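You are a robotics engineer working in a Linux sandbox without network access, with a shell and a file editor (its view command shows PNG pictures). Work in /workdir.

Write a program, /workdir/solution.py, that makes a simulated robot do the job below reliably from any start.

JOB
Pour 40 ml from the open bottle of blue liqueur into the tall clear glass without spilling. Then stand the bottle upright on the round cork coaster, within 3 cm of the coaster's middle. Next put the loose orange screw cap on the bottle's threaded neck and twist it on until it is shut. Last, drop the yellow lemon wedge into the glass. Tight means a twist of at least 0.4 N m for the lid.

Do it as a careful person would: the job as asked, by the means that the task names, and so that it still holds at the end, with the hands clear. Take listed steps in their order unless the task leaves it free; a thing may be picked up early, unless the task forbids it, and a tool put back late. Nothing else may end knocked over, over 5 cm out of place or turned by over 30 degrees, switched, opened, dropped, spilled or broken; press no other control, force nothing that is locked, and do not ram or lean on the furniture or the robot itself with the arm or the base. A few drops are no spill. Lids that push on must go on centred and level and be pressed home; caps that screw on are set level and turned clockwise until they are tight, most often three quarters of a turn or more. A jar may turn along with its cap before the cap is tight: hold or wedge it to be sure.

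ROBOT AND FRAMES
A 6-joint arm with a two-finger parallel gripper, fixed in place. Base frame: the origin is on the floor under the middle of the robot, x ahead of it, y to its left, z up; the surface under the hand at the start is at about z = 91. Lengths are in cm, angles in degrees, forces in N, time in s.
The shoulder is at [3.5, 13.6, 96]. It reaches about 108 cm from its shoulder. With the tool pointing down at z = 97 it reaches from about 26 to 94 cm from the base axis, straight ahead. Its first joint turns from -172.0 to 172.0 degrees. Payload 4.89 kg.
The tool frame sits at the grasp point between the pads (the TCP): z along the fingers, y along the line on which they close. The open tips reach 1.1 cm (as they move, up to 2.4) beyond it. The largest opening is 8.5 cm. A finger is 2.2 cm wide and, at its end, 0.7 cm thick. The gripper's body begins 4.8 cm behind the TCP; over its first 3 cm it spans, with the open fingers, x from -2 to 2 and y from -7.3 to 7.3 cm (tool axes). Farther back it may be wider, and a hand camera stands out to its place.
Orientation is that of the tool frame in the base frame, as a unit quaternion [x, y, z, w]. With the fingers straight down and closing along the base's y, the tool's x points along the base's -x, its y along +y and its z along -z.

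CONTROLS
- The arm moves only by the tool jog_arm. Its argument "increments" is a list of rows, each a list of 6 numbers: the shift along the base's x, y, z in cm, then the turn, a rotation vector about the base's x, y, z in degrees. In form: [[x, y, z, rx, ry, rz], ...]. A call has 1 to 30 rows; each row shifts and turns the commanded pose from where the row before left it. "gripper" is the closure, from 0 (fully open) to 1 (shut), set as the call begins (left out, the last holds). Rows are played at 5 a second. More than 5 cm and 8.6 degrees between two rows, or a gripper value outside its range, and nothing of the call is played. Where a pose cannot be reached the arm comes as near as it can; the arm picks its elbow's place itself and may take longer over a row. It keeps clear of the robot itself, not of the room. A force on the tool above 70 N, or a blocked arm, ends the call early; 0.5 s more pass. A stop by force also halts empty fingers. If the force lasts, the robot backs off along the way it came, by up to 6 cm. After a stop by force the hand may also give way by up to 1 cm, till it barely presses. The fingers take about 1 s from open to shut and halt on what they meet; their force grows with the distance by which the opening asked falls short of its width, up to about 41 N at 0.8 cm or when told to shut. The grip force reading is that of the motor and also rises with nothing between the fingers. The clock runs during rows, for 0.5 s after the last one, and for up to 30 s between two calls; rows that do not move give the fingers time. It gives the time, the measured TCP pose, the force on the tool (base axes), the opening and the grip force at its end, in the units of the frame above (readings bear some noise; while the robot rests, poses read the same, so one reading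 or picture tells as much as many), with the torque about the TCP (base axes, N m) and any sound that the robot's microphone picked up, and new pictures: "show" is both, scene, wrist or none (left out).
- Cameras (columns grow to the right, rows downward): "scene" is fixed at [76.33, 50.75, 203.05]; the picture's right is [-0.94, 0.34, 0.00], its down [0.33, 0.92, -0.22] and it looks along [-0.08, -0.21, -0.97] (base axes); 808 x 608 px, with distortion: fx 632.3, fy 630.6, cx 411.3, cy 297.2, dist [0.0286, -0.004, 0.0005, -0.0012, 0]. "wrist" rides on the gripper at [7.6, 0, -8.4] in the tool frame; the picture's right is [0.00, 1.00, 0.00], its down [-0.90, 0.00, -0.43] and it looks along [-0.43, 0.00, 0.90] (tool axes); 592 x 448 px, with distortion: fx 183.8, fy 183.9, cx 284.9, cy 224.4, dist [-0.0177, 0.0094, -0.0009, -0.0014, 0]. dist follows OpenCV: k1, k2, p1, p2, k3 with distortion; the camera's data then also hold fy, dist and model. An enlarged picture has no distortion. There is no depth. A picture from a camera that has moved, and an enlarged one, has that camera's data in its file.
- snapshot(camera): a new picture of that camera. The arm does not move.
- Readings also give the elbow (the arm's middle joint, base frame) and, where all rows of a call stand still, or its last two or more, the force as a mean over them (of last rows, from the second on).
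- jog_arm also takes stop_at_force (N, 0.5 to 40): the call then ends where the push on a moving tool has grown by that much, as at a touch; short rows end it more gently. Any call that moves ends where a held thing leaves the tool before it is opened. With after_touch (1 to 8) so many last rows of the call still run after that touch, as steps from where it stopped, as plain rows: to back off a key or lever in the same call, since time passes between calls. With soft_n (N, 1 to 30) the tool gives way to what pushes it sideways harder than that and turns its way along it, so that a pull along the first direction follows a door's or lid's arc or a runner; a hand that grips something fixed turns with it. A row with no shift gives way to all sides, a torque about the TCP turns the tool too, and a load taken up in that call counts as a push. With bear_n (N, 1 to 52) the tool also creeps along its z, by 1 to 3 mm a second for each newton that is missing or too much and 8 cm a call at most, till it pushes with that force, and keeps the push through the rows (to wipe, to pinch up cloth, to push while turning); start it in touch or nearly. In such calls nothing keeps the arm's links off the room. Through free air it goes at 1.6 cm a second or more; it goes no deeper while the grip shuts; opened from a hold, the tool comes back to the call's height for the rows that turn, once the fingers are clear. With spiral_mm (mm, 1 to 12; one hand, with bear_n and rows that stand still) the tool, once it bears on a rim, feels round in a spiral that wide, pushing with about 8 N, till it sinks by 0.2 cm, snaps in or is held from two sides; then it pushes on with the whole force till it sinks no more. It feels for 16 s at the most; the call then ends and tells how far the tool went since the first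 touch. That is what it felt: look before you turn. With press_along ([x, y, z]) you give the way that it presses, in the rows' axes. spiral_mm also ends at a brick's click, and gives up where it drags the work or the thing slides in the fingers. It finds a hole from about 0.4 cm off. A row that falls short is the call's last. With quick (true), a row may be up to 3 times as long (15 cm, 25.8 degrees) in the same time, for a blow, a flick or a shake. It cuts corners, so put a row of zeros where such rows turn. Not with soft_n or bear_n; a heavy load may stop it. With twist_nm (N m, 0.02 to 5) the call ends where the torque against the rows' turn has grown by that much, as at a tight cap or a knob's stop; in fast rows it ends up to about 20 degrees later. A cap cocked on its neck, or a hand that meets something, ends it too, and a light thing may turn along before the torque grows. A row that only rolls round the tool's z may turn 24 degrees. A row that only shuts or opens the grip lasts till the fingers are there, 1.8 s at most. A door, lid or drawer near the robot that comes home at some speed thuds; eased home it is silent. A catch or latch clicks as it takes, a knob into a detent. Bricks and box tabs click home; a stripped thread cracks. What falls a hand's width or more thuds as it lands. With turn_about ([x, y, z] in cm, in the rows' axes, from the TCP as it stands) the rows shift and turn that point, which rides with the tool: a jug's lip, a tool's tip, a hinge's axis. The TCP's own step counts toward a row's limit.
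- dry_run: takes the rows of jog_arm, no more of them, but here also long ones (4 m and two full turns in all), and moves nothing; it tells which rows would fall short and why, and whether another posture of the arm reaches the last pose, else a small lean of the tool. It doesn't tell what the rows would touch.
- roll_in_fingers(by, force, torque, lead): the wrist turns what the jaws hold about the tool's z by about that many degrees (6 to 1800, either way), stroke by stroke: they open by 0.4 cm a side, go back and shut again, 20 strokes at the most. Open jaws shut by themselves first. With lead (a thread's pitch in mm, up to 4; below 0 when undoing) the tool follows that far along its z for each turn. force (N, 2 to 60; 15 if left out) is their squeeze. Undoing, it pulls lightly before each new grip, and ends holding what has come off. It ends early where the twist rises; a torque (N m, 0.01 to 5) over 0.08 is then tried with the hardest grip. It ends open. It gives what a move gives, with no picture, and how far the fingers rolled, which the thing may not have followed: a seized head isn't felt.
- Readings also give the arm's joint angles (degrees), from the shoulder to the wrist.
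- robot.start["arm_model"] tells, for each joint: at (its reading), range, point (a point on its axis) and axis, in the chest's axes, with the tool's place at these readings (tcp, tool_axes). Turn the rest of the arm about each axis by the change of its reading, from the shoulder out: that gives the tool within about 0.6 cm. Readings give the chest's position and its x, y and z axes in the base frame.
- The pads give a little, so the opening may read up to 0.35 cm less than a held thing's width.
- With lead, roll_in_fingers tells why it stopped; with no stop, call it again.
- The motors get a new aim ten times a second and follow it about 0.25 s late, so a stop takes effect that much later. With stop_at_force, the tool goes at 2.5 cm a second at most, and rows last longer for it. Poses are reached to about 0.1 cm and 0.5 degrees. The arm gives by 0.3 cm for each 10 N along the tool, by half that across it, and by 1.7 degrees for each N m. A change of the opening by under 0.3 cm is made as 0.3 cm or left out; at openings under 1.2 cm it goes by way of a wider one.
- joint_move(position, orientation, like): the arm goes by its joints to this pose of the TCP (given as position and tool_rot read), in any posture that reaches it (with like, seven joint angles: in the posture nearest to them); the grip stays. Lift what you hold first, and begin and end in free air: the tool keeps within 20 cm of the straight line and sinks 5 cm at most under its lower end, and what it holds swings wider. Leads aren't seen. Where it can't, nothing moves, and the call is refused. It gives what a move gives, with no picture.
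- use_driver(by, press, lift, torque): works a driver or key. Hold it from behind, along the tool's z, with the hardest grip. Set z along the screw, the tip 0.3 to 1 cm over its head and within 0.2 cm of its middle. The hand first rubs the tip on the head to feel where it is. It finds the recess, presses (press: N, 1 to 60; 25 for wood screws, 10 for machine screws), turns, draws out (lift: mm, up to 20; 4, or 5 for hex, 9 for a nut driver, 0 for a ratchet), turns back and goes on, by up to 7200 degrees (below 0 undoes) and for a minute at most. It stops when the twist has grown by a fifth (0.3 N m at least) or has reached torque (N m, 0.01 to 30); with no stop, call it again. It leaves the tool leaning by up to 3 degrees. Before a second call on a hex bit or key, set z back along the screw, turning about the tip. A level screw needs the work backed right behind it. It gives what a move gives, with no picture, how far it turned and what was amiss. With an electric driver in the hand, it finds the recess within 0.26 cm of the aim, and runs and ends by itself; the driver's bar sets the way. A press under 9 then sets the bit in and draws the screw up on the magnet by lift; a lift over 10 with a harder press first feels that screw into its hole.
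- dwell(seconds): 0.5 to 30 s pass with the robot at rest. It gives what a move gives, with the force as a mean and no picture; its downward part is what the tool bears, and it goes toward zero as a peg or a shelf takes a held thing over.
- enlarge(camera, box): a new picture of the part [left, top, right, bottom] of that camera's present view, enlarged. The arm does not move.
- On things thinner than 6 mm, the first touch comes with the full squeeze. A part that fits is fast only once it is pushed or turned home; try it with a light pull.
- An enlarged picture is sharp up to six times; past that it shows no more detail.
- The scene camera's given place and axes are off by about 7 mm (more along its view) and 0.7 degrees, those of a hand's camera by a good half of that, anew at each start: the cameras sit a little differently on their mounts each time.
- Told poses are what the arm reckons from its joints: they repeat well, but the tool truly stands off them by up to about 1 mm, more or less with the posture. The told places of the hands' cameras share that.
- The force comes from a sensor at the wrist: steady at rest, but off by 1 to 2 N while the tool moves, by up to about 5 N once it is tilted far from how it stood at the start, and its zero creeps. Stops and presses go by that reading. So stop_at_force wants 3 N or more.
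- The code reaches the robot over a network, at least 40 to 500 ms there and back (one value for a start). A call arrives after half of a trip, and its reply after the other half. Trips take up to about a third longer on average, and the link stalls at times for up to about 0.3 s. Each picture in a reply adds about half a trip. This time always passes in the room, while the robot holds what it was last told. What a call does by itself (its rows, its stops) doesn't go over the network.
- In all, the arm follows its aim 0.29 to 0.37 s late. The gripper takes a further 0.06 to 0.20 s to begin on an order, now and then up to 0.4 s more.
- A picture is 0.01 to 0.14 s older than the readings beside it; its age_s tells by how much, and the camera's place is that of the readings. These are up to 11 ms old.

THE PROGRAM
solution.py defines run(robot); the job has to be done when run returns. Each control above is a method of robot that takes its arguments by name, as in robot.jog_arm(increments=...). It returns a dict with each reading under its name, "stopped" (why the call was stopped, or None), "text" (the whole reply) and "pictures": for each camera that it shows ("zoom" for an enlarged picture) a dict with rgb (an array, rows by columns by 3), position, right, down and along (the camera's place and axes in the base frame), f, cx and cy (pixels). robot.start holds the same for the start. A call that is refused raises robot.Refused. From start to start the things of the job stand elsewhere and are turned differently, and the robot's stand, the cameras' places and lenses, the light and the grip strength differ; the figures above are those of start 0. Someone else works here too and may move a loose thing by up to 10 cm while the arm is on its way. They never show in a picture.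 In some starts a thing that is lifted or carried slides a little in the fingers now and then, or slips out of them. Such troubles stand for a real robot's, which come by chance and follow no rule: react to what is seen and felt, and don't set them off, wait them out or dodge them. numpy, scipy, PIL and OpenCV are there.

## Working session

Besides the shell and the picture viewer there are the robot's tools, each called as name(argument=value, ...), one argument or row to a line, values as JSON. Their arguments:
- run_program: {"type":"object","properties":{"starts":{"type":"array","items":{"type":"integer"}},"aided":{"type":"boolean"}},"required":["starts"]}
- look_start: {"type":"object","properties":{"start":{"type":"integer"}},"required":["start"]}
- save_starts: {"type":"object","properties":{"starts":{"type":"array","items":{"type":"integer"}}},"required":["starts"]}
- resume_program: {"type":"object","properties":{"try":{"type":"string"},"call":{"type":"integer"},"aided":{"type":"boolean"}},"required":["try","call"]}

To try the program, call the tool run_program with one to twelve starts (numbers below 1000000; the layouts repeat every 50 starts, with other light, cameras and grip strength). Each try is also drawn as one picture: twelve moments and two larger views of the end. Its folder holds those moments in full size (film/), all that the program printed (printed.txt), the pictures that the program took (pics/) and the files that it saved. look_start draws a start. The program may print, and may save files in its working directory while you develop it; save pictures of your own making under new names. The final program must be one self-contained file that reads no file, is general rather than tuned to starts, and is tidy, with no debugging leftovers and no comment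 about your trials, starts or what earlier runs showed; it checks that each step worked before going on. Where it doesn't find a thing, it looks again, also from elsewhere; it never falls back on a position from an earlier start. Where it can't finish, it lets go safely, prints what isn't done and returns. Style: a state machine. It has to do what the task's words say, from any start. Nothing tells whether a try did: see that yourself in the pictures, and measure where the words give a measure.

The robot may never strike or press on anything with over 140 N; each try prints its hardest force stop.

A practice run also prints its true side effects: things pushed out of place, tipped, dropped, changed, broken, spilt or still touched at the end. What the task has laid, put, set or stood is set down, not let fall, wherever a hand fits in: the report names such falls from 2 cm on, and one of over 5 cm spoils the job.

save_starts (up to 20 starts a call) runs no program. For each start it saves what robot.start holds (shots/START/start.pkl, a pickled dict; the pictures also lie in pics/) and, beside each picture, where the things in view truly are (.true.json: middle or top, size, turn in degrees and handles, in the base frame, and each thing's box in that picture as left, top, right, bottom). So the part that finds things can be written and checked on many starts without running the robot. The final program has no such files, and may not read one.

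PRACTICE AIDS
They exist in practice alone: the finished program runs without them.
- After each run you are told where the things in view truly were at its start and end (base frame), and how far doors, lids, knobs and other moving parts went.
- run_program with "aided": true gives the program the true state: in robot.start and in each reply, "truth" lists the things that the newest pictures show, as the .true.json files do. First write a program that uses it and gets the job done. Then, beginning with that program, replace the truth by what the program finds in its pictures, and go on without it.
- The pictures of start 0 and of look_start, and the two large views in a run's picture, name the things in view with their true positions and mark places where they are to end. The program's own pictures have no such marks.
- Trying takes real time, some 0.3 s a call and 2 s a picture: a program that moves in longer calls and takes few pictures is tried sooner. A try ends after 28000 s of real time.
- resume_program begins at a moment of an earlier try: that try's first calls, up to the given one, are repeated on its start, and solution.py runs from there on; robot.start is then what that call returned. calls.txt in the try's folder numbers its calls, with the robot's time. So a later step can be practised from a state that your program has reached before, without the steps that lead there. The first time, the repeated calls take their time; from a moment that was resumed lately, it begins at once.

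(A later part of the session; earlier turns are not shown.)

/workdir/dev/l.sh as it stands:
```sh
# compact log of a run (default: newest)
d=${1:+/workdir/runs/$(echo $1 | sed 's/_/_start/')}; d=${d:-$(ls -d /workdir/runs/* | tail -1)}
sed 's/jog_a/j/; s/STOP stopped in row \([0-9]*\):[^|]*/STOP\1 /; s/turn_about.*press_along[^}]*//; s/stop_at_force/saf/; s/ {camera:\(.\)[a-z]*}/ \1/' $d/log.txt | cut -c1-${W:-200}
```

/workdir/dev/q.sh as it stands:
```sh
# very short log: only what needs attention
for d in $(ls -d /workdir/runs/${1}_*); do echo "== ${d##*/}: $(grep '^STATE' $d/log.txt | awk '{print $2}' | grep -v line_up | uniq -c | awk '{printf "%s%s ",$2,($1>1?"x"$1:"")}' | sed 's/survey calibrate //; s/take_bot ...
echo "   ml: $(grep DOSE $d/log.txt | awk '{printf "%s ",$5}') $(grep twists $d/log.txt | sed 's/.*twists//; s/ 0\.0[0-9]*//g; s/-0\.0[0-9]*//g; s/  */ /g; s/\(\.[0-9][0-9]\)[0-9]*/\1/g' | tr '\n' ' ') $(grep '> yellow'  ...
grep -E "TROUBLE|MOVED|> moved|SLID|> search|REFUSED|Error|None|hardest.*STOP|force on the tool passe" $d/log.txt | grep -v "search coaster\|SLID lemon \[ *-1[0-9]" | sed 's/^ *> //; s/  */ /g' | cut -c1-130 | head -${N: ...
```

View /workdir/dev/m.jpg

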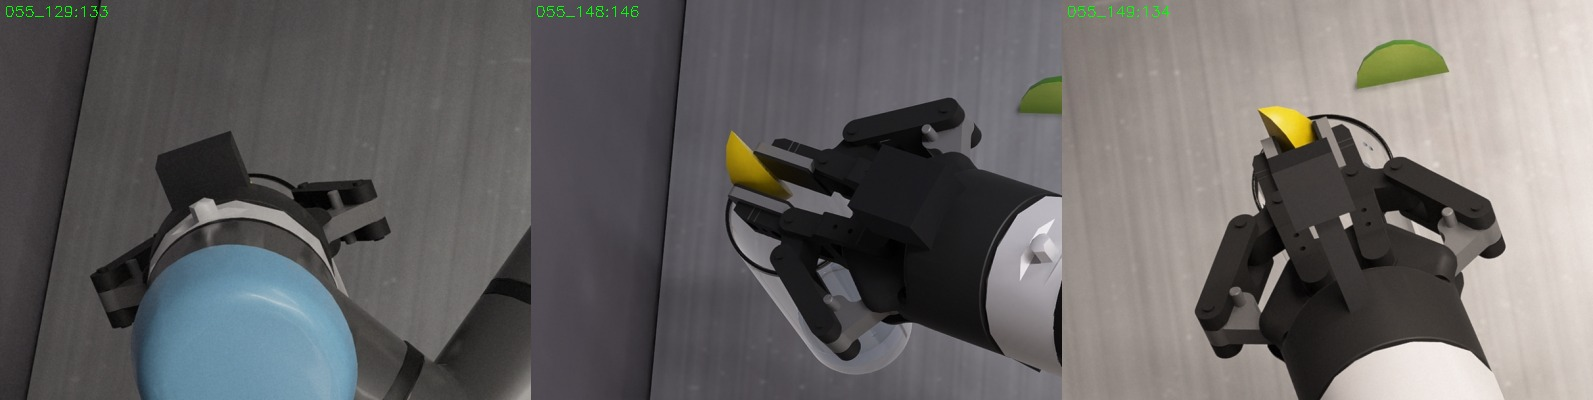

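run_program(
  starts=[122,133,134,135,136,137,138,139,140,141,142,143],
  aided=true,
)

```text
start 122: the program ran to its end; ended at 613 s after 333 calls; force stops 0; side effects: spare blue tipped; spilled 273 ml or g; something was spilt; picture: runs/056_start122/film.png
truly, at the start (base frame, cm): blue curacao bottle middle [43.3, 32.7, 105.9], turned 64.0 degrees; tall glass middle [97.6, 37.7, 98.5], turned 128.0 degrees; coaster middle [81.9, 28.9, 91.3], turned -173.0 degrees; lemon wedge middle [96.9, 23.4, 91.9], turned 151.0 degrees
truly, at the end (base frame, cm): blue curacao bottle middle [58.0, 32.9, 94.7], turned 81.0 degrees; tall glass middle [97.6, 37.7, 98.5], turned 128.0 degrees; coaster middle [78.1, 27.6, 91.3], turned -175.0 degrees; lemon wedge middle [82.2, 6.4, 91.9], turned 152.0 degrees
truly, parts that move: top bar sink unit drawer slides from 0 (shut) to 475 (open) mm: 0 at the start, 0 to 0 on the way, 0 at the end; second bar sink unit drawer slides from 0 (shut) to 475 (open) mm: 0 at the start, 0 to 0 on the way, 0 at the end
stand_bottle: the arm was held up
recover: the bottle is nowhere to be seen
take_bottle: the bottle is nowhere to be seen
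take_bottle: the bottle is nowhere to be seen
take_bottle: the bottle is nowhere to be seen
take_bottle: the bottle is nowhere to be seen
Not done: stand the bottle on the coaster; put the cap on; twist the cap tight; drop the lemon wedge into the glass

start 133: the program ran to its end; ended at 238 s after 111 calls; force stops 0; side effects: none; picture: runs/056_start133/film.png
truly, at the start (base frame, cm): blue curacao bottle middle [42.2, 24.3, 105.9], turned -147.0 degrees; tall glass middle [56.8, 15.1, 98.5], turned -166.0 degrees; coaster middle [66.3, 25.0, 91.3], turned -160.0 degrees; lemon wedge middle [76.7, 16.4, 91.9], turned -74.0 degrees
truly, at the end (base frame, cm): blue curacao bottle middle [66.7, 24.5, 106.5], turned 68.0 degrees; tall glass middle [56.8, 15.1, 98.5], turned -166.0 degrees; coaster middle [66.3, 25.0, 91.3], turned -163.0 degrees; lemon wedge middle [55.9, 15.4, 93.3], turned 167.0 degrees; lid middle [66.7, 24.5, 120.5], turned 67.0 degrees
truly, parts that move: top bar sink unit drawer slides from 0 (shut) to 475 (open) mm: 0 at the start, 0 to 0 on the way, 0 at the end; second bar sink unit drawer slides from 0 (shut) to 475 (open) mm: 0 at the start, 0 to 0 on the way, 0 at the end
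Done, with 40 ml in the glass.

start 134: the program ran to its end; ended at 260 s after 125 calls; force stops 0; side effects: none; picture: runs/056_start134/film.png
truly, at the start (base frame, cm): blue curacao bottle middle [60.0, 60.9, 105.9], turned -61.0 degrees; tall glass middle [98.6, 40.3, 98.5], turned 37.0 degrees; coaster middle [44.3, 35.5, 91.3], turned -82.0 degrees; lemon wedge middle [76.0, 4.3, 91.9], turned 147.0 degrees
truly, at the end (base frame, cm): blue curacao bottle middle [43.8, 35.3, 106.5], turned -135.0 degrees; tall glass middle [98.6, 40.3, 98.5], turned 37.0 degrees; coaster middle [44.3, 35.5, 91.3], turned -85.0 degrees
truly, parts that move: top bar sink unit drawer slides from 0 (shut) to 475 (open) mm: 0 at the start, 0 to 0 on the way, 0 at the end; second bar sink unit drawer slides from 0 (shut) to 475 (open) mm: 0 at the start, 0 to 0 on the way, 0 at the end
Done, with 43 ml in the glass.

start 135: the program ran to its end; ended at 270 s after 128 calls; force stops 0; side effects: none; picture: runs/056_start135/film.png
truly, at the start (base frame, cm): blue curacao bottle middle [74.8, 20.2, 105.9], turned -60.0 degrees; tall glass middle [93.2, 32.5, 98.5], turned -24.0 degrees; coaster middle [60.7, 33.9, 91.3], turned 122.0 degrees; lemon wedge middle [69.2, -0.5, 91.9], turned 161.0 degrees
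truly, at the end (base frame, cm): blue curacao bottle middle [60.8, 34.3, 106.5], turned -63.0 degrees; tall glass middle [93.2, 32.5, 98.5], turned -24.0 degrees; coaster middle [60.7, 33.9, 91.3], turned 118.0 degrees; lemon wedge middle [93.6, 32.1, 93.1], turned 81.0 degrees; lime wedge middle [98.1, -5.0, 91.9], turned -135.0 degrees
truly, parts that move: top bar sink unit drawer slides from 0 (shut) to 475 (open) mm: 0 at the start, 0 to 0 on the way, 0 at the end; second bar sink unit drawer slides from 0 (shut) to 475 (open) mm: 0 at the start, 0 to 0 on the way, 0 at the end
Done, with 41 ml in the glass.

start 136: the program ran to its end; ended at 324 s after 148 calls; force stops 0; side effects: none; picture: runs/056_start136/film.png
truly, at the start (base frame, cm): blue curacao bottle middle [54.8, 50.4, 105.9], turned -109.0 degrees; tall glass middle [55.0, 26.0, 98.5], turned 154.0 degrees; coaster middle [44.1, 41.2, 91.3], turned 17.0 degrees; lemon wedge middle [88.3, 14.3, 91.9], turned -56.0 degrees
truly, at the end (base frame, cm): blue curacao bottle middle [43.9, 41.1, 106.5], turned -161.0 degrees; tall glass middle [55.0, 26.0, 98.5], turned 154.0 degrees; coaster middle [44.1, 41.2, 91.3], turned 13.0 degrees; lemon wedge middle [55.3, 25.0, 93.2], turned -123.0 degrees; lid middle [43.9, 41.1, 120.5], turned 109.0 degrees
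truly, parts that move: top bar sink unit drawer slides from 0 (shut) to 475 (open) mm: 0 at the start, 0 to 0 on the way, 0 at the end; second bar sink unit drawer slides from 0 (shut) to 475 (open) mm: 0 at the start, 0 to 0 on the way, 0 at the end
Done, with 41 ml in the glass.

start 137: the program ran to its end; ended at 266 s after 124 calls; force stops 0; side effects: none; picture: runs/056_start137/film.png
truly, at the start (base frame, cm): blue curacao bottle middle [61.4, 25.1, 105.9], turned 105.0 degrees; tall glass middle [73.7, 16.0, 98.5], turned 117.0 degrees; coaster middle [44.2, 35.9, 91.3], turned -171.0 degrees; lemon wedge middle [85.3, -17.1, 91.9], turned -177.0 degrees
truly, at the end (base frame, cm): blue curacao bottle middle [44.3, 35.6, 106.5], turned 86.0 degrees; tall glass middle [73.7, 16.0, 98.5], turned 117.0 degrees; coaster middle [44.2, 35.8, 91.3], turned -174.0 degrees; lemon wedge middle [72.8, 16.3, 93.3], turned 167.0 degrees; lime wedge middle [81.6, -3.4, 91.9], turned -135.0 degrees
truly, parts that move: top bar sink unit drawer slides from 0 (shut) to 475 (open) mm: 0 at the start, 0 to 0 on the way, 0 at the end; second bar sink unit drawer slides from 0 (shut) to 475 (open) mm: 0 at the start, 0 to 0 on the way, 0 at the end
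Done, with 40 ml in the glass.

start 138: the program ran to its end; ended at 301 s after 141 calls; force stops 0; side effects: none; picture: runs/056_start138/film.png
truly, at the start (base frame, cm): blue curacao bottle middle [52.7, 56.1, 105.9], turned -172.0 degrees; tall glass middle [84.1, 30.2, 98.5], turned -105.0 degrees; coaster middle [51.8, 33.9, 91.3], turned 25.0 degrees; lemon wedge middle [83.4, -9.0, 91.9], turned 57.0 degrees
truly, at the end (base frame, cm): blue curacao bottle middle [52.0, 33.7, 106.5], turned 121.0 degrees; tall glass middle [84.1, 30.2, 98.5], turned -105.0 degrees; coaster middle [51.8, 33.9, 91.3], turned 21.0 degrees; lid middle [52.0, 33.7, 120.5], turned 51.0 degrees; lime wedge middle [96.6, 11.6, 91.9], turned -135.0 degrees
truly, parts that move: top bar sink unit drawer slides from 0 (shut) to 475 (open) mm: 0 at the start, 0 to 0 on the way, 0 at the end; second bar sink unit drawer slides from 0 (shut) to 475 (open) mm: 0 at the start, 0 to 0 on the way, 0 at the end
Done, with 39 ml in the glass.

start 139: the program ran to its end; ended at 301 s after 126 calls; force stops 0; side effects: none; picture: runs/056_start139/film.png
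truly, at the start (base frame, cm): blue curacao bottle middle [47.2, 64.1, 105.9], turned -13.0 degrees; tall glass middle [74.2, 55.8, 98.5], turned 123.0 degrees; coaster middle [55.4, 45.1, 91.3], turned -177.0 degrees; lemon wedge middle [59.6, 30.5, 91.9], turned -75.0 degrees
truly, at the end (base frame, cm): blue curacao bottle middle [54.5, 44.5, 106.5], turned -94.0 degrees; tall glass middle [74.2, 55.8, 98.5], turned 123.0 degrees; coaster middle [55.5, 45.0, 91.3], turned 176.0 degrees; lid middle [54.5, 44.5, 120.5], turned 6.0 degrees
truly, parts that move: top bar sink unit drawer slides from 0 (shut) to 475 (open) mm: 0 at the start, 0 to 0 on the way, 0 at the end; second bar sink unit drawer slides from 0 (shut) to 475 (open) mm: 0 at the start, 0 to 0 on the way, 0 at the end
Done, with 39 ml in the glass.

start 140: the program ran to its end; ended at 250 s after 116 calls; force stops 0; side effects: none; picture: runs/056_start140/film.png
truly, at the start (base frame, cm): blue curacao bottle middle [49.4, 40.8, 105.9], turned 51.0 degrees; tall glass middle [87.2, 40.3, 98.5], turned 84.0 degrees; coaster middle [59.6, 33.2, 91.3], turned -23.0 degrees; lemon wedge middle [78.1, 20.1, 91.9], turned -53.0 degrees
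truly, at the end (base frame, cm): blue curacao bottle middle [59.2, 33.0, 106.5], turned 51.0 degrees; tall glass middle [87.2, 40.3, 98.5], turned 84.0 degrees; coaster middle [59.6, 33.2, 91.3], turned -26.0 degrees; lid middle [59.2, 33.0, 120.5], turned 25.0 degrees
truly, parts that move: top bar sink unit drawer slides from 0 (shut) to 475 (open) mm: 0 at the start, 0 to 0 on the way, 0 at the end; second bar sink unit drawer slides from 0 (shut) to 475 (open) mm: 0 at the start, 0 to 0 on the way, 0 at the end
Done, with 39 ml in the glass.

start 141: the program ran to its end; ended at 664 s after 236 calls; force stops 0; side effects: none; picture: runs/056_start141/film.png
truly, at the start (base frame, cm): blue curacao bottle middle [63.6, 30.7, 105.9], turned -119.0 degrees; tall glass middle [80.3, 19.4, 98.5], turned -150.0 degrees; coaster middle [38.6, 21.1, 91.3], turned 58.0 degrees; lemon wedge middle [90.5, 4.1, 91.9], turned -16.0 degrees
truly, at the end (base frame, cm): blue curacao bottle middle [37.5, 22.3, 106.5], turned -119.0 degrees; tall glass middle [80.3, 19.4, 98.5], turned -150.0 degrees; coaster middle [38.4, 21.9, 91.3], turned 37.0 degrees; lemon wedge middle [90.5, 4.1, 91.9], turned -16.0 degrees; lid middle [63.5, 5.3, 92.2], turned 82.0 degrees; lime wedge middle [83.5, 2.5, 91.9], turned -135.0 degrees
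truly, parts that move: top bar sink unit drawer slides from 0 (shut) to 475 (open) mm: 0 at the start, 0 to 0 on the way, 0 at the end; second bar sink unit drawer slides from 0 (shut) to 475 (open) mm: 0 at the start, 0 to 0 on the way, 0 at the end
Not done: put the cap on; twist the cap tight; drop the lemon wedge into the glass

start 142: the program ran to its end; ended at 494 s after 215 calls; force stops 0; side effects: none; picture: runs/056_start142/film.png
truly, at the start (base frame, cm): blue curacao bottle middle [73.0, 43.3, 105.9], turned 118.0 degrees; tall glass middle [93.2, 19.3, 98.5], turned -169.0 degrees; coaster middle [53.5, 13.0, 91.3], turned 134.0 degrees; lemon wedge middle [90.1, -8.8, 91.9], turned -22.0 degrees
truly, at the end (base frame, cm): blue curacao bottle middle [53.4, 12.7, 106.5], turned 43.0 degrees; tall glass middle [93.2, 19.2, 98.5], turned -170.0 degrees; coaster middle [53.4, 13.0, 91.3], turned 131.0 degrees; lemon wedge middle [92.1, 19.0, 93.1], turned 93.0 degrees; lime wedge middle [102.1, 10.0, 91.9], turned -135.0 degrees; lid middle [53.4, 12.7, 120.5], turned -79.0 degrees
truly, parts that move: top bar sink unit drawer slides from 0 (shut) to 475 (open) mm: 0 at the start, 0 to 0 on the way, 0 at the end; second bar sink unit drawer slides from 0 (shut) to 475 (open) mm: 0 at the start, 0 to 0 on the way, 0 at the end
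Done, with 41 ml in the glass.

start 143: the program ran to its end; ended at 317 s after 134 calls; force stops 0; side effects: none; picture: runs/056_start143/film.png
truly, at the start (base frame, cm): blue curacao bottle middle [61.7, 71.9, 105.9], turned -24.0 degrees; tall glass middle [91.4, 39.9, 98.5], turned 96.0 degrees; coaster middle [56.2, 43.2, 91.3], turned -87.0 degrees; lemon wedge middle [76.5, -5.3, 91.9], turned 43.0 degrees
truly, at the end (base frame, cm): blue curacao bottle middle [58.7, 47.0, 106.5], turned -78.0 degrees; tall glass middle [91.4, 39.9, 98.5], turned 96.0 degrees; coaster middle [59.3, 47.5, 91.3], turned -92.0 degrees; lemon wedge middle [90.7, 40.6, 93.3], turned 107.0 degrees; lid middle [58.7, 47.0, 120.5], turned 93.0 degrees
truly, parts that move: top bar sink unit drawer slides from 0 (shut) to 475 (open) mm: 0 at the start, 0 to 0 on the way, 0 at the end; second bar sink unit drawer slides from 0 (shut) to 475 (open) mm: 0 at the start, 0 to 0 on the way, 0 at the end
Done, with 43 ml in the glass.
```

```bash
cd /workdir/dev; N=5 sh q.sh 056 | grep -v "SLID lemon" | cut -c1-260; W=200 sh l.sh 056_122 | grep -n "STATE stand_bottle" | head -1;  W=200 sh l.sh 056_122 | awk '/STATE stand_bottle/{f=1} f' | head -22
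```

```text
== 056_start122: draw_coaster take_lemon shift_lemon pourx10 stand_bottle take_bottle stand_bottle recoverx2 take_bottle recover take_bottle recover take_bottle recover take_bottle recover 
   ml: 6.1 12.4 23.2 28.9 31.9 32.4 33.9 34.2 34.1 39.1   
MOVED coaster [81.9 28.9 91.3] [78. 27.5 91.3] tilt 0 hand [82.59, 29.23, 93.64]
SLID bottle [-0.83 0.04 -0.34] tilt 83 call 80
SLID bottle [-1.8 0.11 -0.48] tilt 61 call 102
SLID bottle [-1.88 0.11 -0.87] tilt 84 call 112
coaster None [78.1, 27.5, 91.3]
== 056_start133: pourx4 CAP LEMON 
   ml: 7.7 22.0 26.7 40.2   [0. 0.5 0.46] proud   yellow 0.065 
SLID bottle [2.48 0.01 0.02] tilt 62 call 33
SLID bottle [2.16 0.02 0.04] tilt 62 call 45
SLID bottle [ 1.43 0.04 -0.03] tilt 3 call 53
SLID bottle [ 0.76 0. -0.04] tilt 2 call 54
SLID bottle [ 0.74 -0.05 0.56] tilt 0 call 57
== 056_start134: pourx6 CAP LEMON 
   ml: 5.9 21.6 28.3 34.9 38.2 42.9   [0. 0.47 0.47] proud -0.15  yellow 0.066 
== 056_start135: pourx7 CAP LEMON 
   ml: 0.0 0.0 19.6 27.7 34.1 38.3 40.7   [0. 0.46 0.49] proud -0.14  yellow 0.174 
SLID bottle [ 2.9 -0.13 0.59] tilt 0 call 75
== 056_start136: pourx10 CAP LEMON 
   ml: 3.5 17.8 29.2 32.5 33.2 36.5 37.9 38.3 38.4 40.9   [0. 0.48 0.44] proud   yellow 0.160 
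== 056_start137: pourx6 CAP LEMON 
   ml: 5.2 23.8 32.3 33.9 37.5 40.2   [0. 0.56 0.48] proud -0.17  yellow 0.162 
== 056_start138: pourx9 CAP LEMON 
   ml: 0.0 0.0 12.4 22.6 29.7 33.5 36.2 38.1 39.2   [0. 0.44 0.51] proud -0.20  yellow 0.063 
== 056_start139: pourx6 CAP LEMON 
   ml: 3.5 10.1 23.0 29.6 33.2 38.9   [0. 0.49 0.43 0.46 0.44] proud   yellow 0.068 
SLID bottle [ 2.32 -0.1 -0.31] tilt 63 call 38
SLID bottle [ 2.25 -0.16 -0.67] tilt 0 call 69
== 056_start140: pourx5 CAP LEMON 
   ml: 7.5 22.5 30.4 33.6 39.0   [0. 0.47 0.46] proud   yellow 0.073 
== 056_start141: pourx7 stand_bottle take_cap set_capx12 give_up 
   ml: 0.0 8.7 19.4 26.6 30.3 37.5 41.1   
MOVED cap [64.3 7.8 92.2] [63.4 5.2 92.2] tilt 180 hand [61.62, 3.6, 107.11]
SLID bottle [-0.17 -0.03 -0.2 ] tilt 61 call 28
SLID bottle [-0.76 0.03 -0.08] tilt 62 call 59
SLID bottle [-1.31 0.02 -0.22] tilt 61 call 65
moved cap [64.45 7.4 ] [63.5 4.89] [63.4, 5.2, 92.2]
== 056_start142: pourx6 stand_bottle take_cap set_cap take_cap set_cap take_cap set_cap take_cap set_cap take_cap set_cap take_cap set_cap tighten_cap LEMON 
   ml: 0.0 0.0 30.1 31.3 36.3 40.6   [0. 0.27 0.53 0.5 ] proud -0.10  yellow 0.129 
== 056_start143: survey calibratex2 pourx6 CAP LEMON 
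   ml: 3.5 3.5 28.5 31.2 35.5 42.9   [0. 0.44 0.41 0.44 0.46] proud -0.12  yellow 0.186 
MOVED coaster [56.2 43.2 91.3] [58.5 46.5 91.3] tilt 0 hand [56.05, 42.24, 98.01]
MOVED coaster [58.5 46.5 91.3] [59.2 47.5 91.3] tilt 0 hand None
SLID bottle [ 2.53 -0.02 -0.2 ] tilt 62 call 48
SLID bottle [ 2.02 -0.01 -0.18] tilt 85 call 64
SLID bottle [ 1.99 0.08 -0.64] tilt 0 call 78
192:STATE stand_bottle call 116
STATE stand_bottle call 116
  #117 j9 t255.4 p[78.07,27.39,112.02] F[-0.3,-1.7,-10.7] T[0.12,-0.16,0.13] g7.08  |bottle 77.0,27.0,110.2 y96 t2
  #118 enlar s 
   > coaster [78.09 27.34] [78.0, 27.5, 91.3]
  #119 j17 {saf:6} t259.2 p[78.04,27.32,108.36] F[1.2,-1.4,-7.7] T[0.2,-0.34,0.14] g7.08 STOP14 |bottle 77.0,26.9,106.6 y96 t2
  #120 j3 {gripper:0.0} t261.1 p[77.99,27.3,108.47] F[-0.84,-2.5,-0.34] T[0.04,0.0,0.12] g8.52 
  #121 j9 t263.8 p[70.98,24.75,108.38] F[0.5,-1.9,-1.0] T[0.09,-0.13,0.17] g8.52  |bottle 76.8,26.6,106.5 y96 t0
  #122 j8 t266.3 p[71.11,24.62,120.56] F[0.0,-1.5,-0.8] T[0.07,-0.12,0.08] g8.52 
  #123 enlar w 
   > collar [76.85 26.54] [76.8, 26.6, 106.5]
STATE take_bottle call 123
  #124 j3 {gripper:0.0} t268.4 p[71.11,24.63,120.55] F[0.22,-1.5,-0.79] T[0.07,-0.1,0.1] g8.52 
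  #125 j4 t270.2 p[69.81,23.87,120.64] F[0.9,-1.8,-0.3] T[0.04,-0.05,0.17] g8.52 
  #126 snaps s 
  #127 enlar w 
   > collar [76.85 26.53] [76.8, 26.6, 106.5]
  #128 j9 t273.6 p[69.83,23.91,103.53] F[0.3,-1.3,0.3] T[0.01,0.05,0.09] g8.52 
  #129 dwell {seconds:0.5} t274.8 p[69.83,23.91,103.55] F[0.31,-1.53,-0.05] T[0.03,-0.01,0.13] g8.52 
  #130 snaps s 
   > missed coaster
  #131 j10 t278.1 p[76.78,26.53,103.59] F[0.1,-1.8,-0.6] T[0.03,-0.06,0.15] g8.52 
  #132 dwell {seconds:0.5} t279.4 p[76.78,26.51,103.6] F[-0.09,-1.87,-0.45] T[0.03,-0.07,0.15] g8.52 
```

```bash
cd /workdir/dev; W=190 sh l.sh 056_122 | awk '/#133 /{f=1} f' | head -24; echo ......; W=170 sh l.sh 056_141 | awk '/STATE stand_bottle/{f=1} f' | grep -v "enlar\|snaps" | head -48; echo .....;  W=170 sh l.sh 056_142 | grep "edges\|cap slide\|> cap \|HELD cap\|SLID cap\|sunk"
```

```text
  #133 snaps s 
  #134 j3 {gripper:1.0} t281.6 p[76.82,26.5,103.6] F[-1.09,-1.38,-0.26] T[0.04,0.01,0.16] g7.08 
  #135 j7 t285.0 p[76.84,26.51,107.93] F[1.1,-0.6,2.0] T[0.13,-0.14,0.09] g7.12  |bottle 77.1,26.6,106.5 y95 t0
   > HELD bottle [-1.43  0.01  0.27] tilt 0 call 135
STATE stand_bottle call 135
  #136 j4 t286.9 p[78.0,27.19,107.92] F[-2.7,-5.0,20.4] T[-0.17,-0.13,0.13] g7.12  |bottle 78.2,27.2,106.6 y95 t4
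  #137 enlar s 
   > coaster None [78.1, 27.5, 91.3]
   > search coaster
  #138 j16 t289.8 p[69.28,35.91,116.64] F[1.5,-4.0,-0.7] T[-0.64,-0.6,0.07] g3.52 STOP7 |bottle 70.3,33.1,106.0 y96 t19
   > SLID bottle [-10.69   2.75  -0.45] tilt 19 call 138
   > TROUBLE the arm was held up
STATE recover call 138
  #139 dwell {seconds:0.5} t291.0 p[69.31,35.88,116.65] F[1.23,-3.23,-0.44] T[-0.3,-0.34,0.08] g3.6 
  #140 j3 {gripper:0.0} t293.1 p[69.28,35.9,116.63] F[0.07,-2.19,-1.19] T[0.09,-0.13,0.18] g8.47  |bottle 69.4,33.5,105.8 y94 t22
  #141 j8 t295.5 p[63.14,32.53,116.62] F[-0.2,-2.0,-0.8] T[0.09,-0.11,0.19] g8.52  |bottle 66.5,32.0,105.3 y91 t31
   > MOVED bottle [ 69.4  33.5 105.8] [ 66.5  32.  105.3] tilt 31 hand [63.14, 32.53, 116.62]
   > search bottle
  #142 j7 t298.0 p[53.96,30.68,130.99] F[0.0,-1.6,-0.9] T[0.08,-0.11,0.08] g8.47  |bottle 58.0,32.9,94.7 y81 t90
   > MOVED bottle [ 66.5  32.  105.3] [58.  32.9 94.7] tilt 90 hand [53.96, 30.68, 130.99]
  #143 enlar s 
  #144 j6 t300.6 p[47.92,38.6,131.04] F[-0.3,-2.2,-1.6] T[0.15,-0.17,0.1] g8.47 
  #145 enlar s 
  #146 enlar s 
......
STATE stand_bottle call 73
  #74 j18 t142.6 p[55.82,23.33,115.06] F[-2.6,-0.7,-13.5] T[0.35,-0.26,-0.3] g7.12  |bottle 55.7,23.2,113.8 y-76 t5
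  #75 joint t144.1 p[45.62,26.32,114.26] F[-1.2,-1.2,-12.5] T[0.33,-0.07,-0.21] g7.12  |bottle 45.6,26.1,113.0 y-50 t3
  #76 j8 t146.4 p[38.59,21.03,111.78] F[-1.5,-0.4,-11.3] T[0.21,0.04,-0.26] g7.12  |bottle 38.6,20.7,110.5 y-31 t1
   > coaster [38.58 21.03] [38.6, 21.1, 91.3]
  #78 j17 {saf:6} t150.1 p[38.64,21.0,107.81] F[-1.2,-0.7,-12.2] T[0.38,0.07,-0.24] g7.12 STOP14 |bottle 38.7,20.7,106.5 y-31 t1
  #79 j3 {gripper:0.0} t151.9 p[38.65,21.0,107.81] F[-1.24,-0.83,-3.97] T[0.31,0.05,-0.27] g8.53 
  #80 j9 t154.4 p[40.48,13.77,107.82] F[-0.9,-0.7,-2.2] T[0.28,0.06,-0.2] g8.53 
  #81 j8 t156.8 p[40.59,13.81,120.58] F[-0.7,-1.0,-2.6] T[0.35,0.08,-0.2] g8.53 
   > collar [38.66 20.57] [38.6, 20.5, 106.5]
STATE take_cap call 82
   > moved cap [64.45  7.4 ] [63.5   4.89] [63.4, 5.2, 92.2]
  #84 j3 {gripper:0.35} t160.0 p[40.6,13.83,120.62] F[-0.93,-0.72,-2.62] T[0.35,0.08,-0.23] g5.52 
  #85 j21 t165.3 p[63.46,4.89,99.84] F[-0.3,0.0,-0.3] T[-0.01,-0.04,0.0] g5.52 
   > cap [63.43  5.22] [63.4, 5.2, 92.2]
  #87 j4 t167.1 p[63.48,5.17,99.82] F[-0.4,-0.3,-0.5] T[0.04,-0.05,-0.02] g5.52 
  #88 j9 {saf:8} t170.4 p[63.43,5.25,93.87] F[-0.3,0.1,0.1] T[-0.03,-0.04,0.0] g5.52 
  #89 j3 {gripper:1.0} t172.4 p[63.43,5.25,93.87] F[-0.22,0.08,-0.1] T[-0.04,0.0,0.0] g3.4 
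   > edges [-0.1   0.04]
  #91 j3 {gripper:1.0} t174.0 p[63.43,5.25,93.87] F[-0.2,0.1,-0.07] T[-0.02,-0.02,0.0] g3.4 
  #92 j9 t176.6 p[63.39,5.25,100.87] F[-0.3,-0.1,-0.8] T[0.01,-0.04,-0.02] g3.4  |cap 63.4,5.2,99.2 y86 t180
   > HELD cap [-0.01 -0.04  1.67] tilt 180 call 92
STATE set_cap call 92
  #93 j23 t182.4 p[45.09,12.36,129.03] F[0.4,-0.8,-0.1] T[0.1,0.05,-0.02] g3.36  |cap 45.1,12.3,127.7 y134 t180
   > SLID cap [ 0.04 -0.04  1.33] tilt 180 call 93
  #94 j23 t187.8 p[38.71,20.53,126.86] F[-0.7,-0.7,-0.2] T[0.08,-0.08,0.0] g3.36  |cap 38.7,20.5,125.5 y-121 t180
   > cap slide 0.0 0.04489008781059804
   > collar [38.61 20.49] [38.6, 20.5, 106.5]
  #97 j4 t189.8 p[38.63,20.51,125.14] F[-0.8,-0.7,-0.1] T[0.09,-0.11,-0.01] g3.36  |cap 38.6,20.5,123.8 y-120 t180
  #98 j4 t191.3 p[38.51,20.55,125.02] F[-0.2,-0.5,0.1] T[0.07,-0.04,-0.01] g3.36 
  #99 j15 {saf:5} t193.5 p[38.52,20.45,123.94] F[-0.3,-0.6,0.5] T[0.09,-0.02,0.0] g3.36 STOP8 |cap 38.5,20.5,122.6 y-121 t180
   > sunk [0.09 0.04 0.33] 0 320
  #100 j30 {bear_n:15,twist_nm:0.15,} t202.3 p[38.53,20.42,123.92] F[-0.2,-1.6,14.7] T[0.01,0.01,0.03] g3.36  |bottle 38.6,20.7,106.5 y-35 t0 |cap 38.5,20.4,122.6 y24 t18
  #101 j13 {bear_n:15,twist_nm:0.15,} t207.3 p[38.58,20.42,123.91] F[0.0,-0.8,15.0] T[0.01,-0.05,0.03] g3.36  |bottle 38.5,20.7,106.5 y-38 t0 |cap 38.6,20.4,122.6 y-80 t1
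   > sunk [0.02 0.05 0.36]
  #102 j5 t209.1 p[38.58,20.41,124.0] F[-0.2,-0.1,-0.2] T[0.01,-0.01,-0.02] g3.36 
  #103 j7 t211.2 p[38.56,20.42,127.4] F[0.0,-0.2,-0.8] T[0.04,0.0,-0.01] g3.36  |cap 38.6,20.4,126.0 y-80 t180
STATE set_cap call 103
  #104 j23 t217.2 p[38.57,20.52,127.26] F[-0.2,-0.2,-0.3] T[0.01,-0.03,-0.02] g3.36  |cap 38.6,20.5,125.9 y26 t180
  #105 j23 t222.6 p[38.58,20.42,127.05] F[-0.5,0.2,-0.2] T[-0.02,-0.06,-0.01] g3.36  |cap 38.6,20.4,125.7 y133 t180
  #106 j23 t228.0 p[38.56,20.49,126.81] F[-0.7,-0.2,-0.8] T[0.01,-0.09,0.01] g3.36  |cap 38.6,20.5,125.5 y-121 t180
   > cap slide 0.0 0.04774099870867201
   > collar [38.56 20.62] [38.5, 20.7, 106.5]
  #109 j4 t230.0 p[38.56,20.58,125.12] F[-0.3,-0.1,-0.2] T[0.01,-0.04,0.01] g3.36  |cap 38.6,20.6,123.8 y-120 t180
  #110 j4 t231.6 p[38.56,20.62,125.0] F[-0.2,-0.3,-0.2] T[0.04,-0.03,0.0] g3.36 
  #111 j15 {saf:5} t233.7 p[38.51,20.61,123.94] F[-0.2,0.0,1.2] T[-0.01,0.0,0.0] g3.36 STOP8 |cap 38.5,20.6,122.6 y-121 t180
   > sunk [0.04 0.   0.33] 0 320
  #112 j30 {bear_n:15,twist_nm:0.15,} t243.8 p[38.56,20.58,123.92] F[-0.2,-1.3,14.6] T[0.07,0.13,0.07] g3.36  |bottle 38.5,20.8,106.5 y-43 t0 |coaster 38.6,21.2,91.3 y55 
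.....
   > cap [64.37  7.67] [64.3, 7.8, 92.2]
   > edges [-0.34 -0.07]
   > HELD cap [-0.07  0.04  2.04] tilt 0 call 84
   > cap slide 0.3 0.5502470970312177
   > cap [64.31  7.67] [64.3, 7.8, 92.2]
   > edges [-0.41 -0.02]
   > HELD cap [-0.04 -0.    2.01] tilt 0 call 102
   > cap slide -0.5 0.6039755772640092
   > cap [64.33  7.69] [64.4, 7.8, 92.2]
   > edges [-0.43  0.01]
   > HELD cap [-0.12  0.06  1.92] tilt 0 call 120
   > cap slide -0.4 0.5379691703286321
   > cap [64.3   7.59] [64.3, 7.7, 92.2]
   > edges [-0.43 -0.01]
   > HELD cap [-0.13 -0.05  1.95] tilt 0 call 138
   > cap slide -0.5 0.5894199656995448
   > cap [64.23  7.56] [64.3, 7.6, 92.2]
   > edges [-0.41 -0.01]
   > HELD cap [-0.15  0.01  2.02] tilt 0 call 156
   > cap slide 0.2 0.5570314448011453
   > cap [64.18  7.52] [64.2, 7.7, 92.2]
   > edges [-0.15  0.06]
   > HELD cap [0.09 0.04 1.97] tilt 0 call 174
   > cap slide -0.1 0.062093286658045733
   > sunk [ 0.03 -0.02 -0.05] -20 320
   > sunk [-0.03  0.02  1.95]
```

```bash
cd /workdir/dev; W=150 sh l.sh 056_122 | grep -A18 -m1 "STATE take_bottle" | tail -9;  W=150 sh l.sh 056_122 | grep "SLID\|line up" | cut -c1-90; echo ....;  W=190 sh l.sh 056_141 | grep -B14 -A3 "MOVED cap" | grep -v "snaps\|dwell" | head -18; python vv.py 4 420 056_142:$(grep -B1 "> edges\|> cap slide" ../runs/056_start142/log.txt | grep -o "#[0-9]*" | tr -d '#' | sed -n '1p;2p;11p;12p' | paste -sd,)
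```

```text
  #42 dwell {seconds:0.5} t104.1 p[36.01,32.62,102.99] F[0.89,-1.23,0.86] T[0.01,0.11,0.08] g8.52 
  #43 snaps s 
  #44 j10 t107.4 p[43.48,32.69,102.95] F[0.7,-0.7,0.1] T[-0.01,0.03,0.02] g8.52 
  #45 dwell {seconds:0.5} t108.6 p[43.48,32.69,102.96] F[0.61,-0.73,0.09] T[-0.01,-0.01,0.01] g8.52 
  #46 snaps s 
  #47 j3 {gripper:1.0} t110.9 p[43.46,32.71,102.97] F[0.98,0.76,0.38] T[0.05,0.04,0.0] g7.32 
  #48 j7 t113.2 p[43.48,32.71,106.92] F[1.0,-1.0,-10.3] T[0.0,0.06,0.05] g7.32  |bottle 43.2,32.7,106.4 y64 t0
   > HELD bottle [-0.52  0.   -0.28] tilt 0 call 48
STATE aim call 48
   > line up [97.47 37.93] [97.6, 37.7, 98.5] [-3.6  0.  -0.3]
   > line up [97.46 37.86] [97.6, 37.7, 98.5] [ 0.   -0.    0.03]
   > line up [97.46 37.87] [97.6, 37.7, 98.5] [-0.23  0.   -0.07]
   > line up [97.45 37.85] [97.6, 37.7, 98.5] [-0.02  0.   -0.  ]
   > line up [97.45 37.85] [97.6, 37.7, 98.5] [0.   0.   0.01]
   > line up [97.45 37.86] [97.6, 37.7, 98.5] [-0.13 -0.    0.08]
   > SLID bottle [-0.83  0.04 -0.34] tilt 83 call 80
   > line up [97.45 37.85] [97.6, 37.7, 98.5] [ 0.   -0.   -0.01]
   > line up [97.45 37.85] [97.6, 37.7, 98.5] [0.   0.   0.06]
   > line up [97.45 37.86] [97.6, 37.7, 98.5] [ 0.   -0.    0.03]
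   > SLID bottle [-1.8   0.11 -0.48] tilt 61 call 102
   > line up [97.46 37.87] [97.6, 37.7, 98.5] [-1.03 -0.   -0.47]
   > line up [97.45 37.84] [97.6, 37.7, 98.5] [0.   0.   0.06]
   > line up [97.44 37.84] [97.6, 37.7, 98.5] [ 0.   -0.   -0.71]
   > SLID bottle [-1.88  0.11 -0.87] tilt 84 call 112
   > SLID bottle [-10.69   2.75  -0.45] tilt 19 call 138
....
   > collar [63.74 30.66] [63.6, 30.7, 105.9]
  #18 j9 t33.8 p[57.1,27.24,102.96] F[-1.5,-1.4,-1.8] T[0.1,-0.27,0.03] g8.53  |lime 83.5,2.5,91.9 y-135 t0
  #21 j10 t37.9 p[63.78,30.65,102.98] F[-2.0,-2.3,-2.5] T[0.14,-0.37,0.11] g8.53 
  #24 j3 {gripper:1.0} t41.7 p[63.73,30.67,102.97] F[-2.34,0.07,-2.51] T[0.2,-0.4,0.06] g7.33 
  #25 j7 t44.6 p[63.81,30.66,106.92] F[-1.7,-2.0,-13.3] T[0.17,-0.4,0.09] g7.33  |bottle 63.7,30.6,107.1 y-119 t0
   > HELD bottle [ 0.18  0.   -0.13] tilt 0 call 25
STATE aim call 25
  #26 j15 t48.6 p[61.46,3.46,107.69] F[-1.1,-4.3,-2.2] T[-0.03,-0.29,0.31] g7.33  |bottle 61.3,3.5,107.9 y-157 t1
  #28 j15 t52.6 p[61.62,3.6,107.11] F[-0.8,-2.8,-11.6] T[0.42,-0.26,0.37] g7.25  |bottle 61.4,3.5,107.0 y-169 t61 |cap 63.4,5.2,92.2 y86 t180
   > MOVED cap [64.3  7.8 92.2] [63.4  5.2 92.2] tilt 180 hand [61.62, 3.6, 107.11]
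   > SLID bottle [-0.17 -0.03 -0.2 ] tilt 61 call 28
STATE line_up call 28
  #29 j9 t55.4 p[77.26,0.91,107.39] F[-1.3,-2.4,-11.4] T[0.42,-0.24,0.32] g7.25  |bottle 77.1,0.8,107.3 y-170 t62
```

View /workdir/dev/m.jpg

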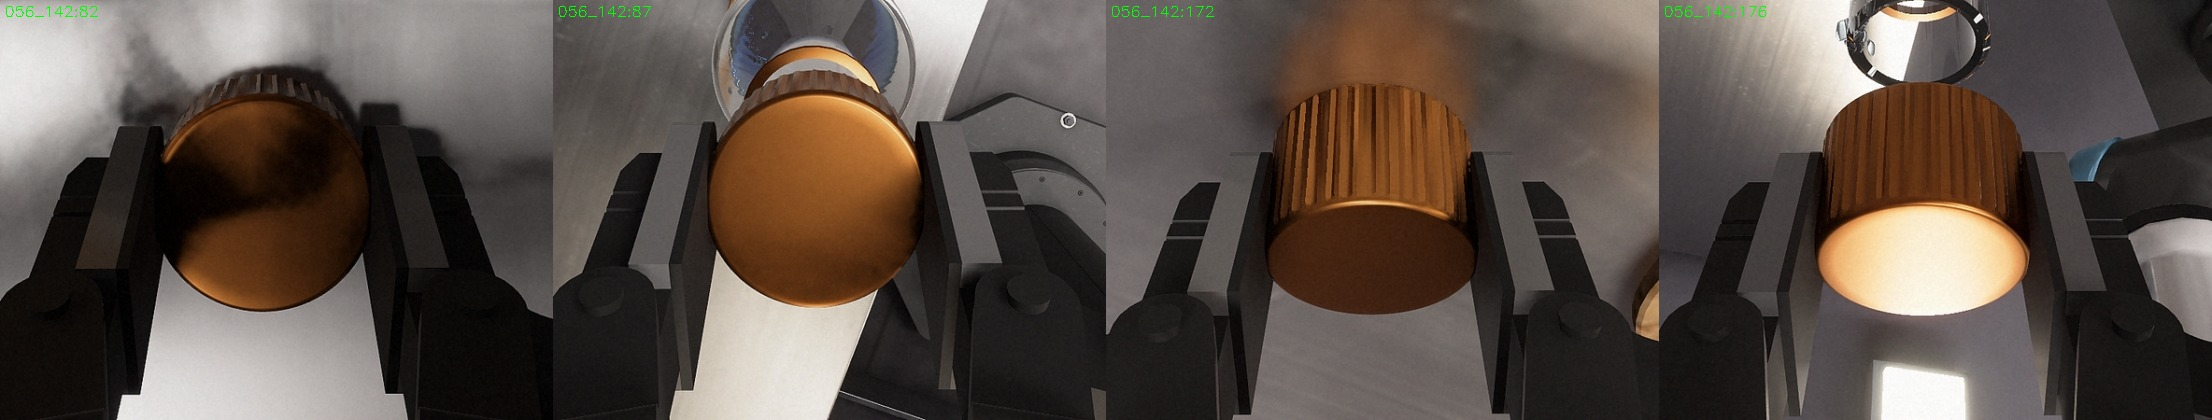

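```bash
cd /workdir/dev; sed -n '47,49p;134,136p' ../runs/056_start122/calls.txt | cut -c1-220; ls ../runs/056_start122/film | tr '\n' ' '; echo; for f in ../runs/04[2-6]_*/log.txt ../runs/05[1-9]_*/log.txt; do grep -B2 "HELD bottle" $f | awk -v n=$(echo $f | cut -c9-11,18-20) '/gripper:1/{match($0,/ g[0-9.]+/); g=substr($0,RSTART,RLENGTH)} /HELD/{s=$0; sub(/.*\[ */,"",s); split(s,a," "); printf "%s%s %s; ",n,g,a[1]}'; done; python vv.py 3 420 056_122:130,133,137
```

```text
47 110.9 s jog_arm
48 113.2 s jog_arm
49 117.2 s jog_arm
134 281.6 s jog_arm
135 285.0 s jog_arm
136 286.9 s jog_arm
00_0s.png 01_42s.png 02_76s.png 03_100s.png 04_133s.png 05_193s.png 06_270s.png 07_348s.png 08_428s.png 09_482s.png 10_548s.png 11_613s.png 
042107 2.84; 042107 g7.18 2.92; 042117 g7.2 2.85; 042122 2.89; 042122 g7.32 2.91; 042128 g7.29 2.98; 042131 2.97; 042131 g7.14 2.85; 042148 g7.29 2.93; 043128 g7.32 2.9; 044107 g7.29 2.87; 044122 g7.32 2.86; 044131 g7.1 2.81; 045100 g7.29 -0.38; 045101 g7.2 3.; 045102 g7.31 2.93; 045103 g7.24 2.87; 045105 g7.16 2.85; 045106 g7.18 2.97; 045110 g7.2 2.95; 046100 g7.29 2.93; 046102 g7.27 2.9; 046111 g7.16 3.; 046112 g7.33 2.87; 046113 g7.17 2.96; 046114 g7.13 -0.57; 046115 g7.08 3.01; 046122 g7.32 0.91; 051112 g7.33 2.88; 051113 g7.17 2.84; 051116 g7.25 2.94; 051119 g7.31 2.83; 051120 -1.08; 051121 g7.3 2.89; 051123 g7.28 2.83; 051124 g7.15 2.82; 054120 g7.11 -1.27; 054122 g7.32 2.96; 054125 g7.33 2.89; 054126 g7.32 2.88; 054127 g7.12 2.9; 054129 g7.24 2.92; 054130 g7.31 2.94; 054132 g7.33 2.93; 055104 g7.24 2.88; 055108 g7.33 2.85; 055109 g7.13 2.91; 055117 g7.2 2.83; 055118 g7.21 -1.43; 055129 g7.24 3.; 055130 g7.31 2.97; 055148 g7.29 2.93; 055149 g7.27 2.79; 056122 g7.32 -0.52; 056122 g7.08 -1.43; 056133 g7.16 2.96; 056134 g7.19 2.87; 056135 g7.07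 2.93; 056136 g7.28 2.82; 056137 g7.12 2.93; 056138 g7.15 2.9; 056139 g7.2 2.86; 056140 g7.31 2.94; 056141 g7.33 0.18; 056142 g7.28 2.92; 056143 g7.07 2.94; 
```

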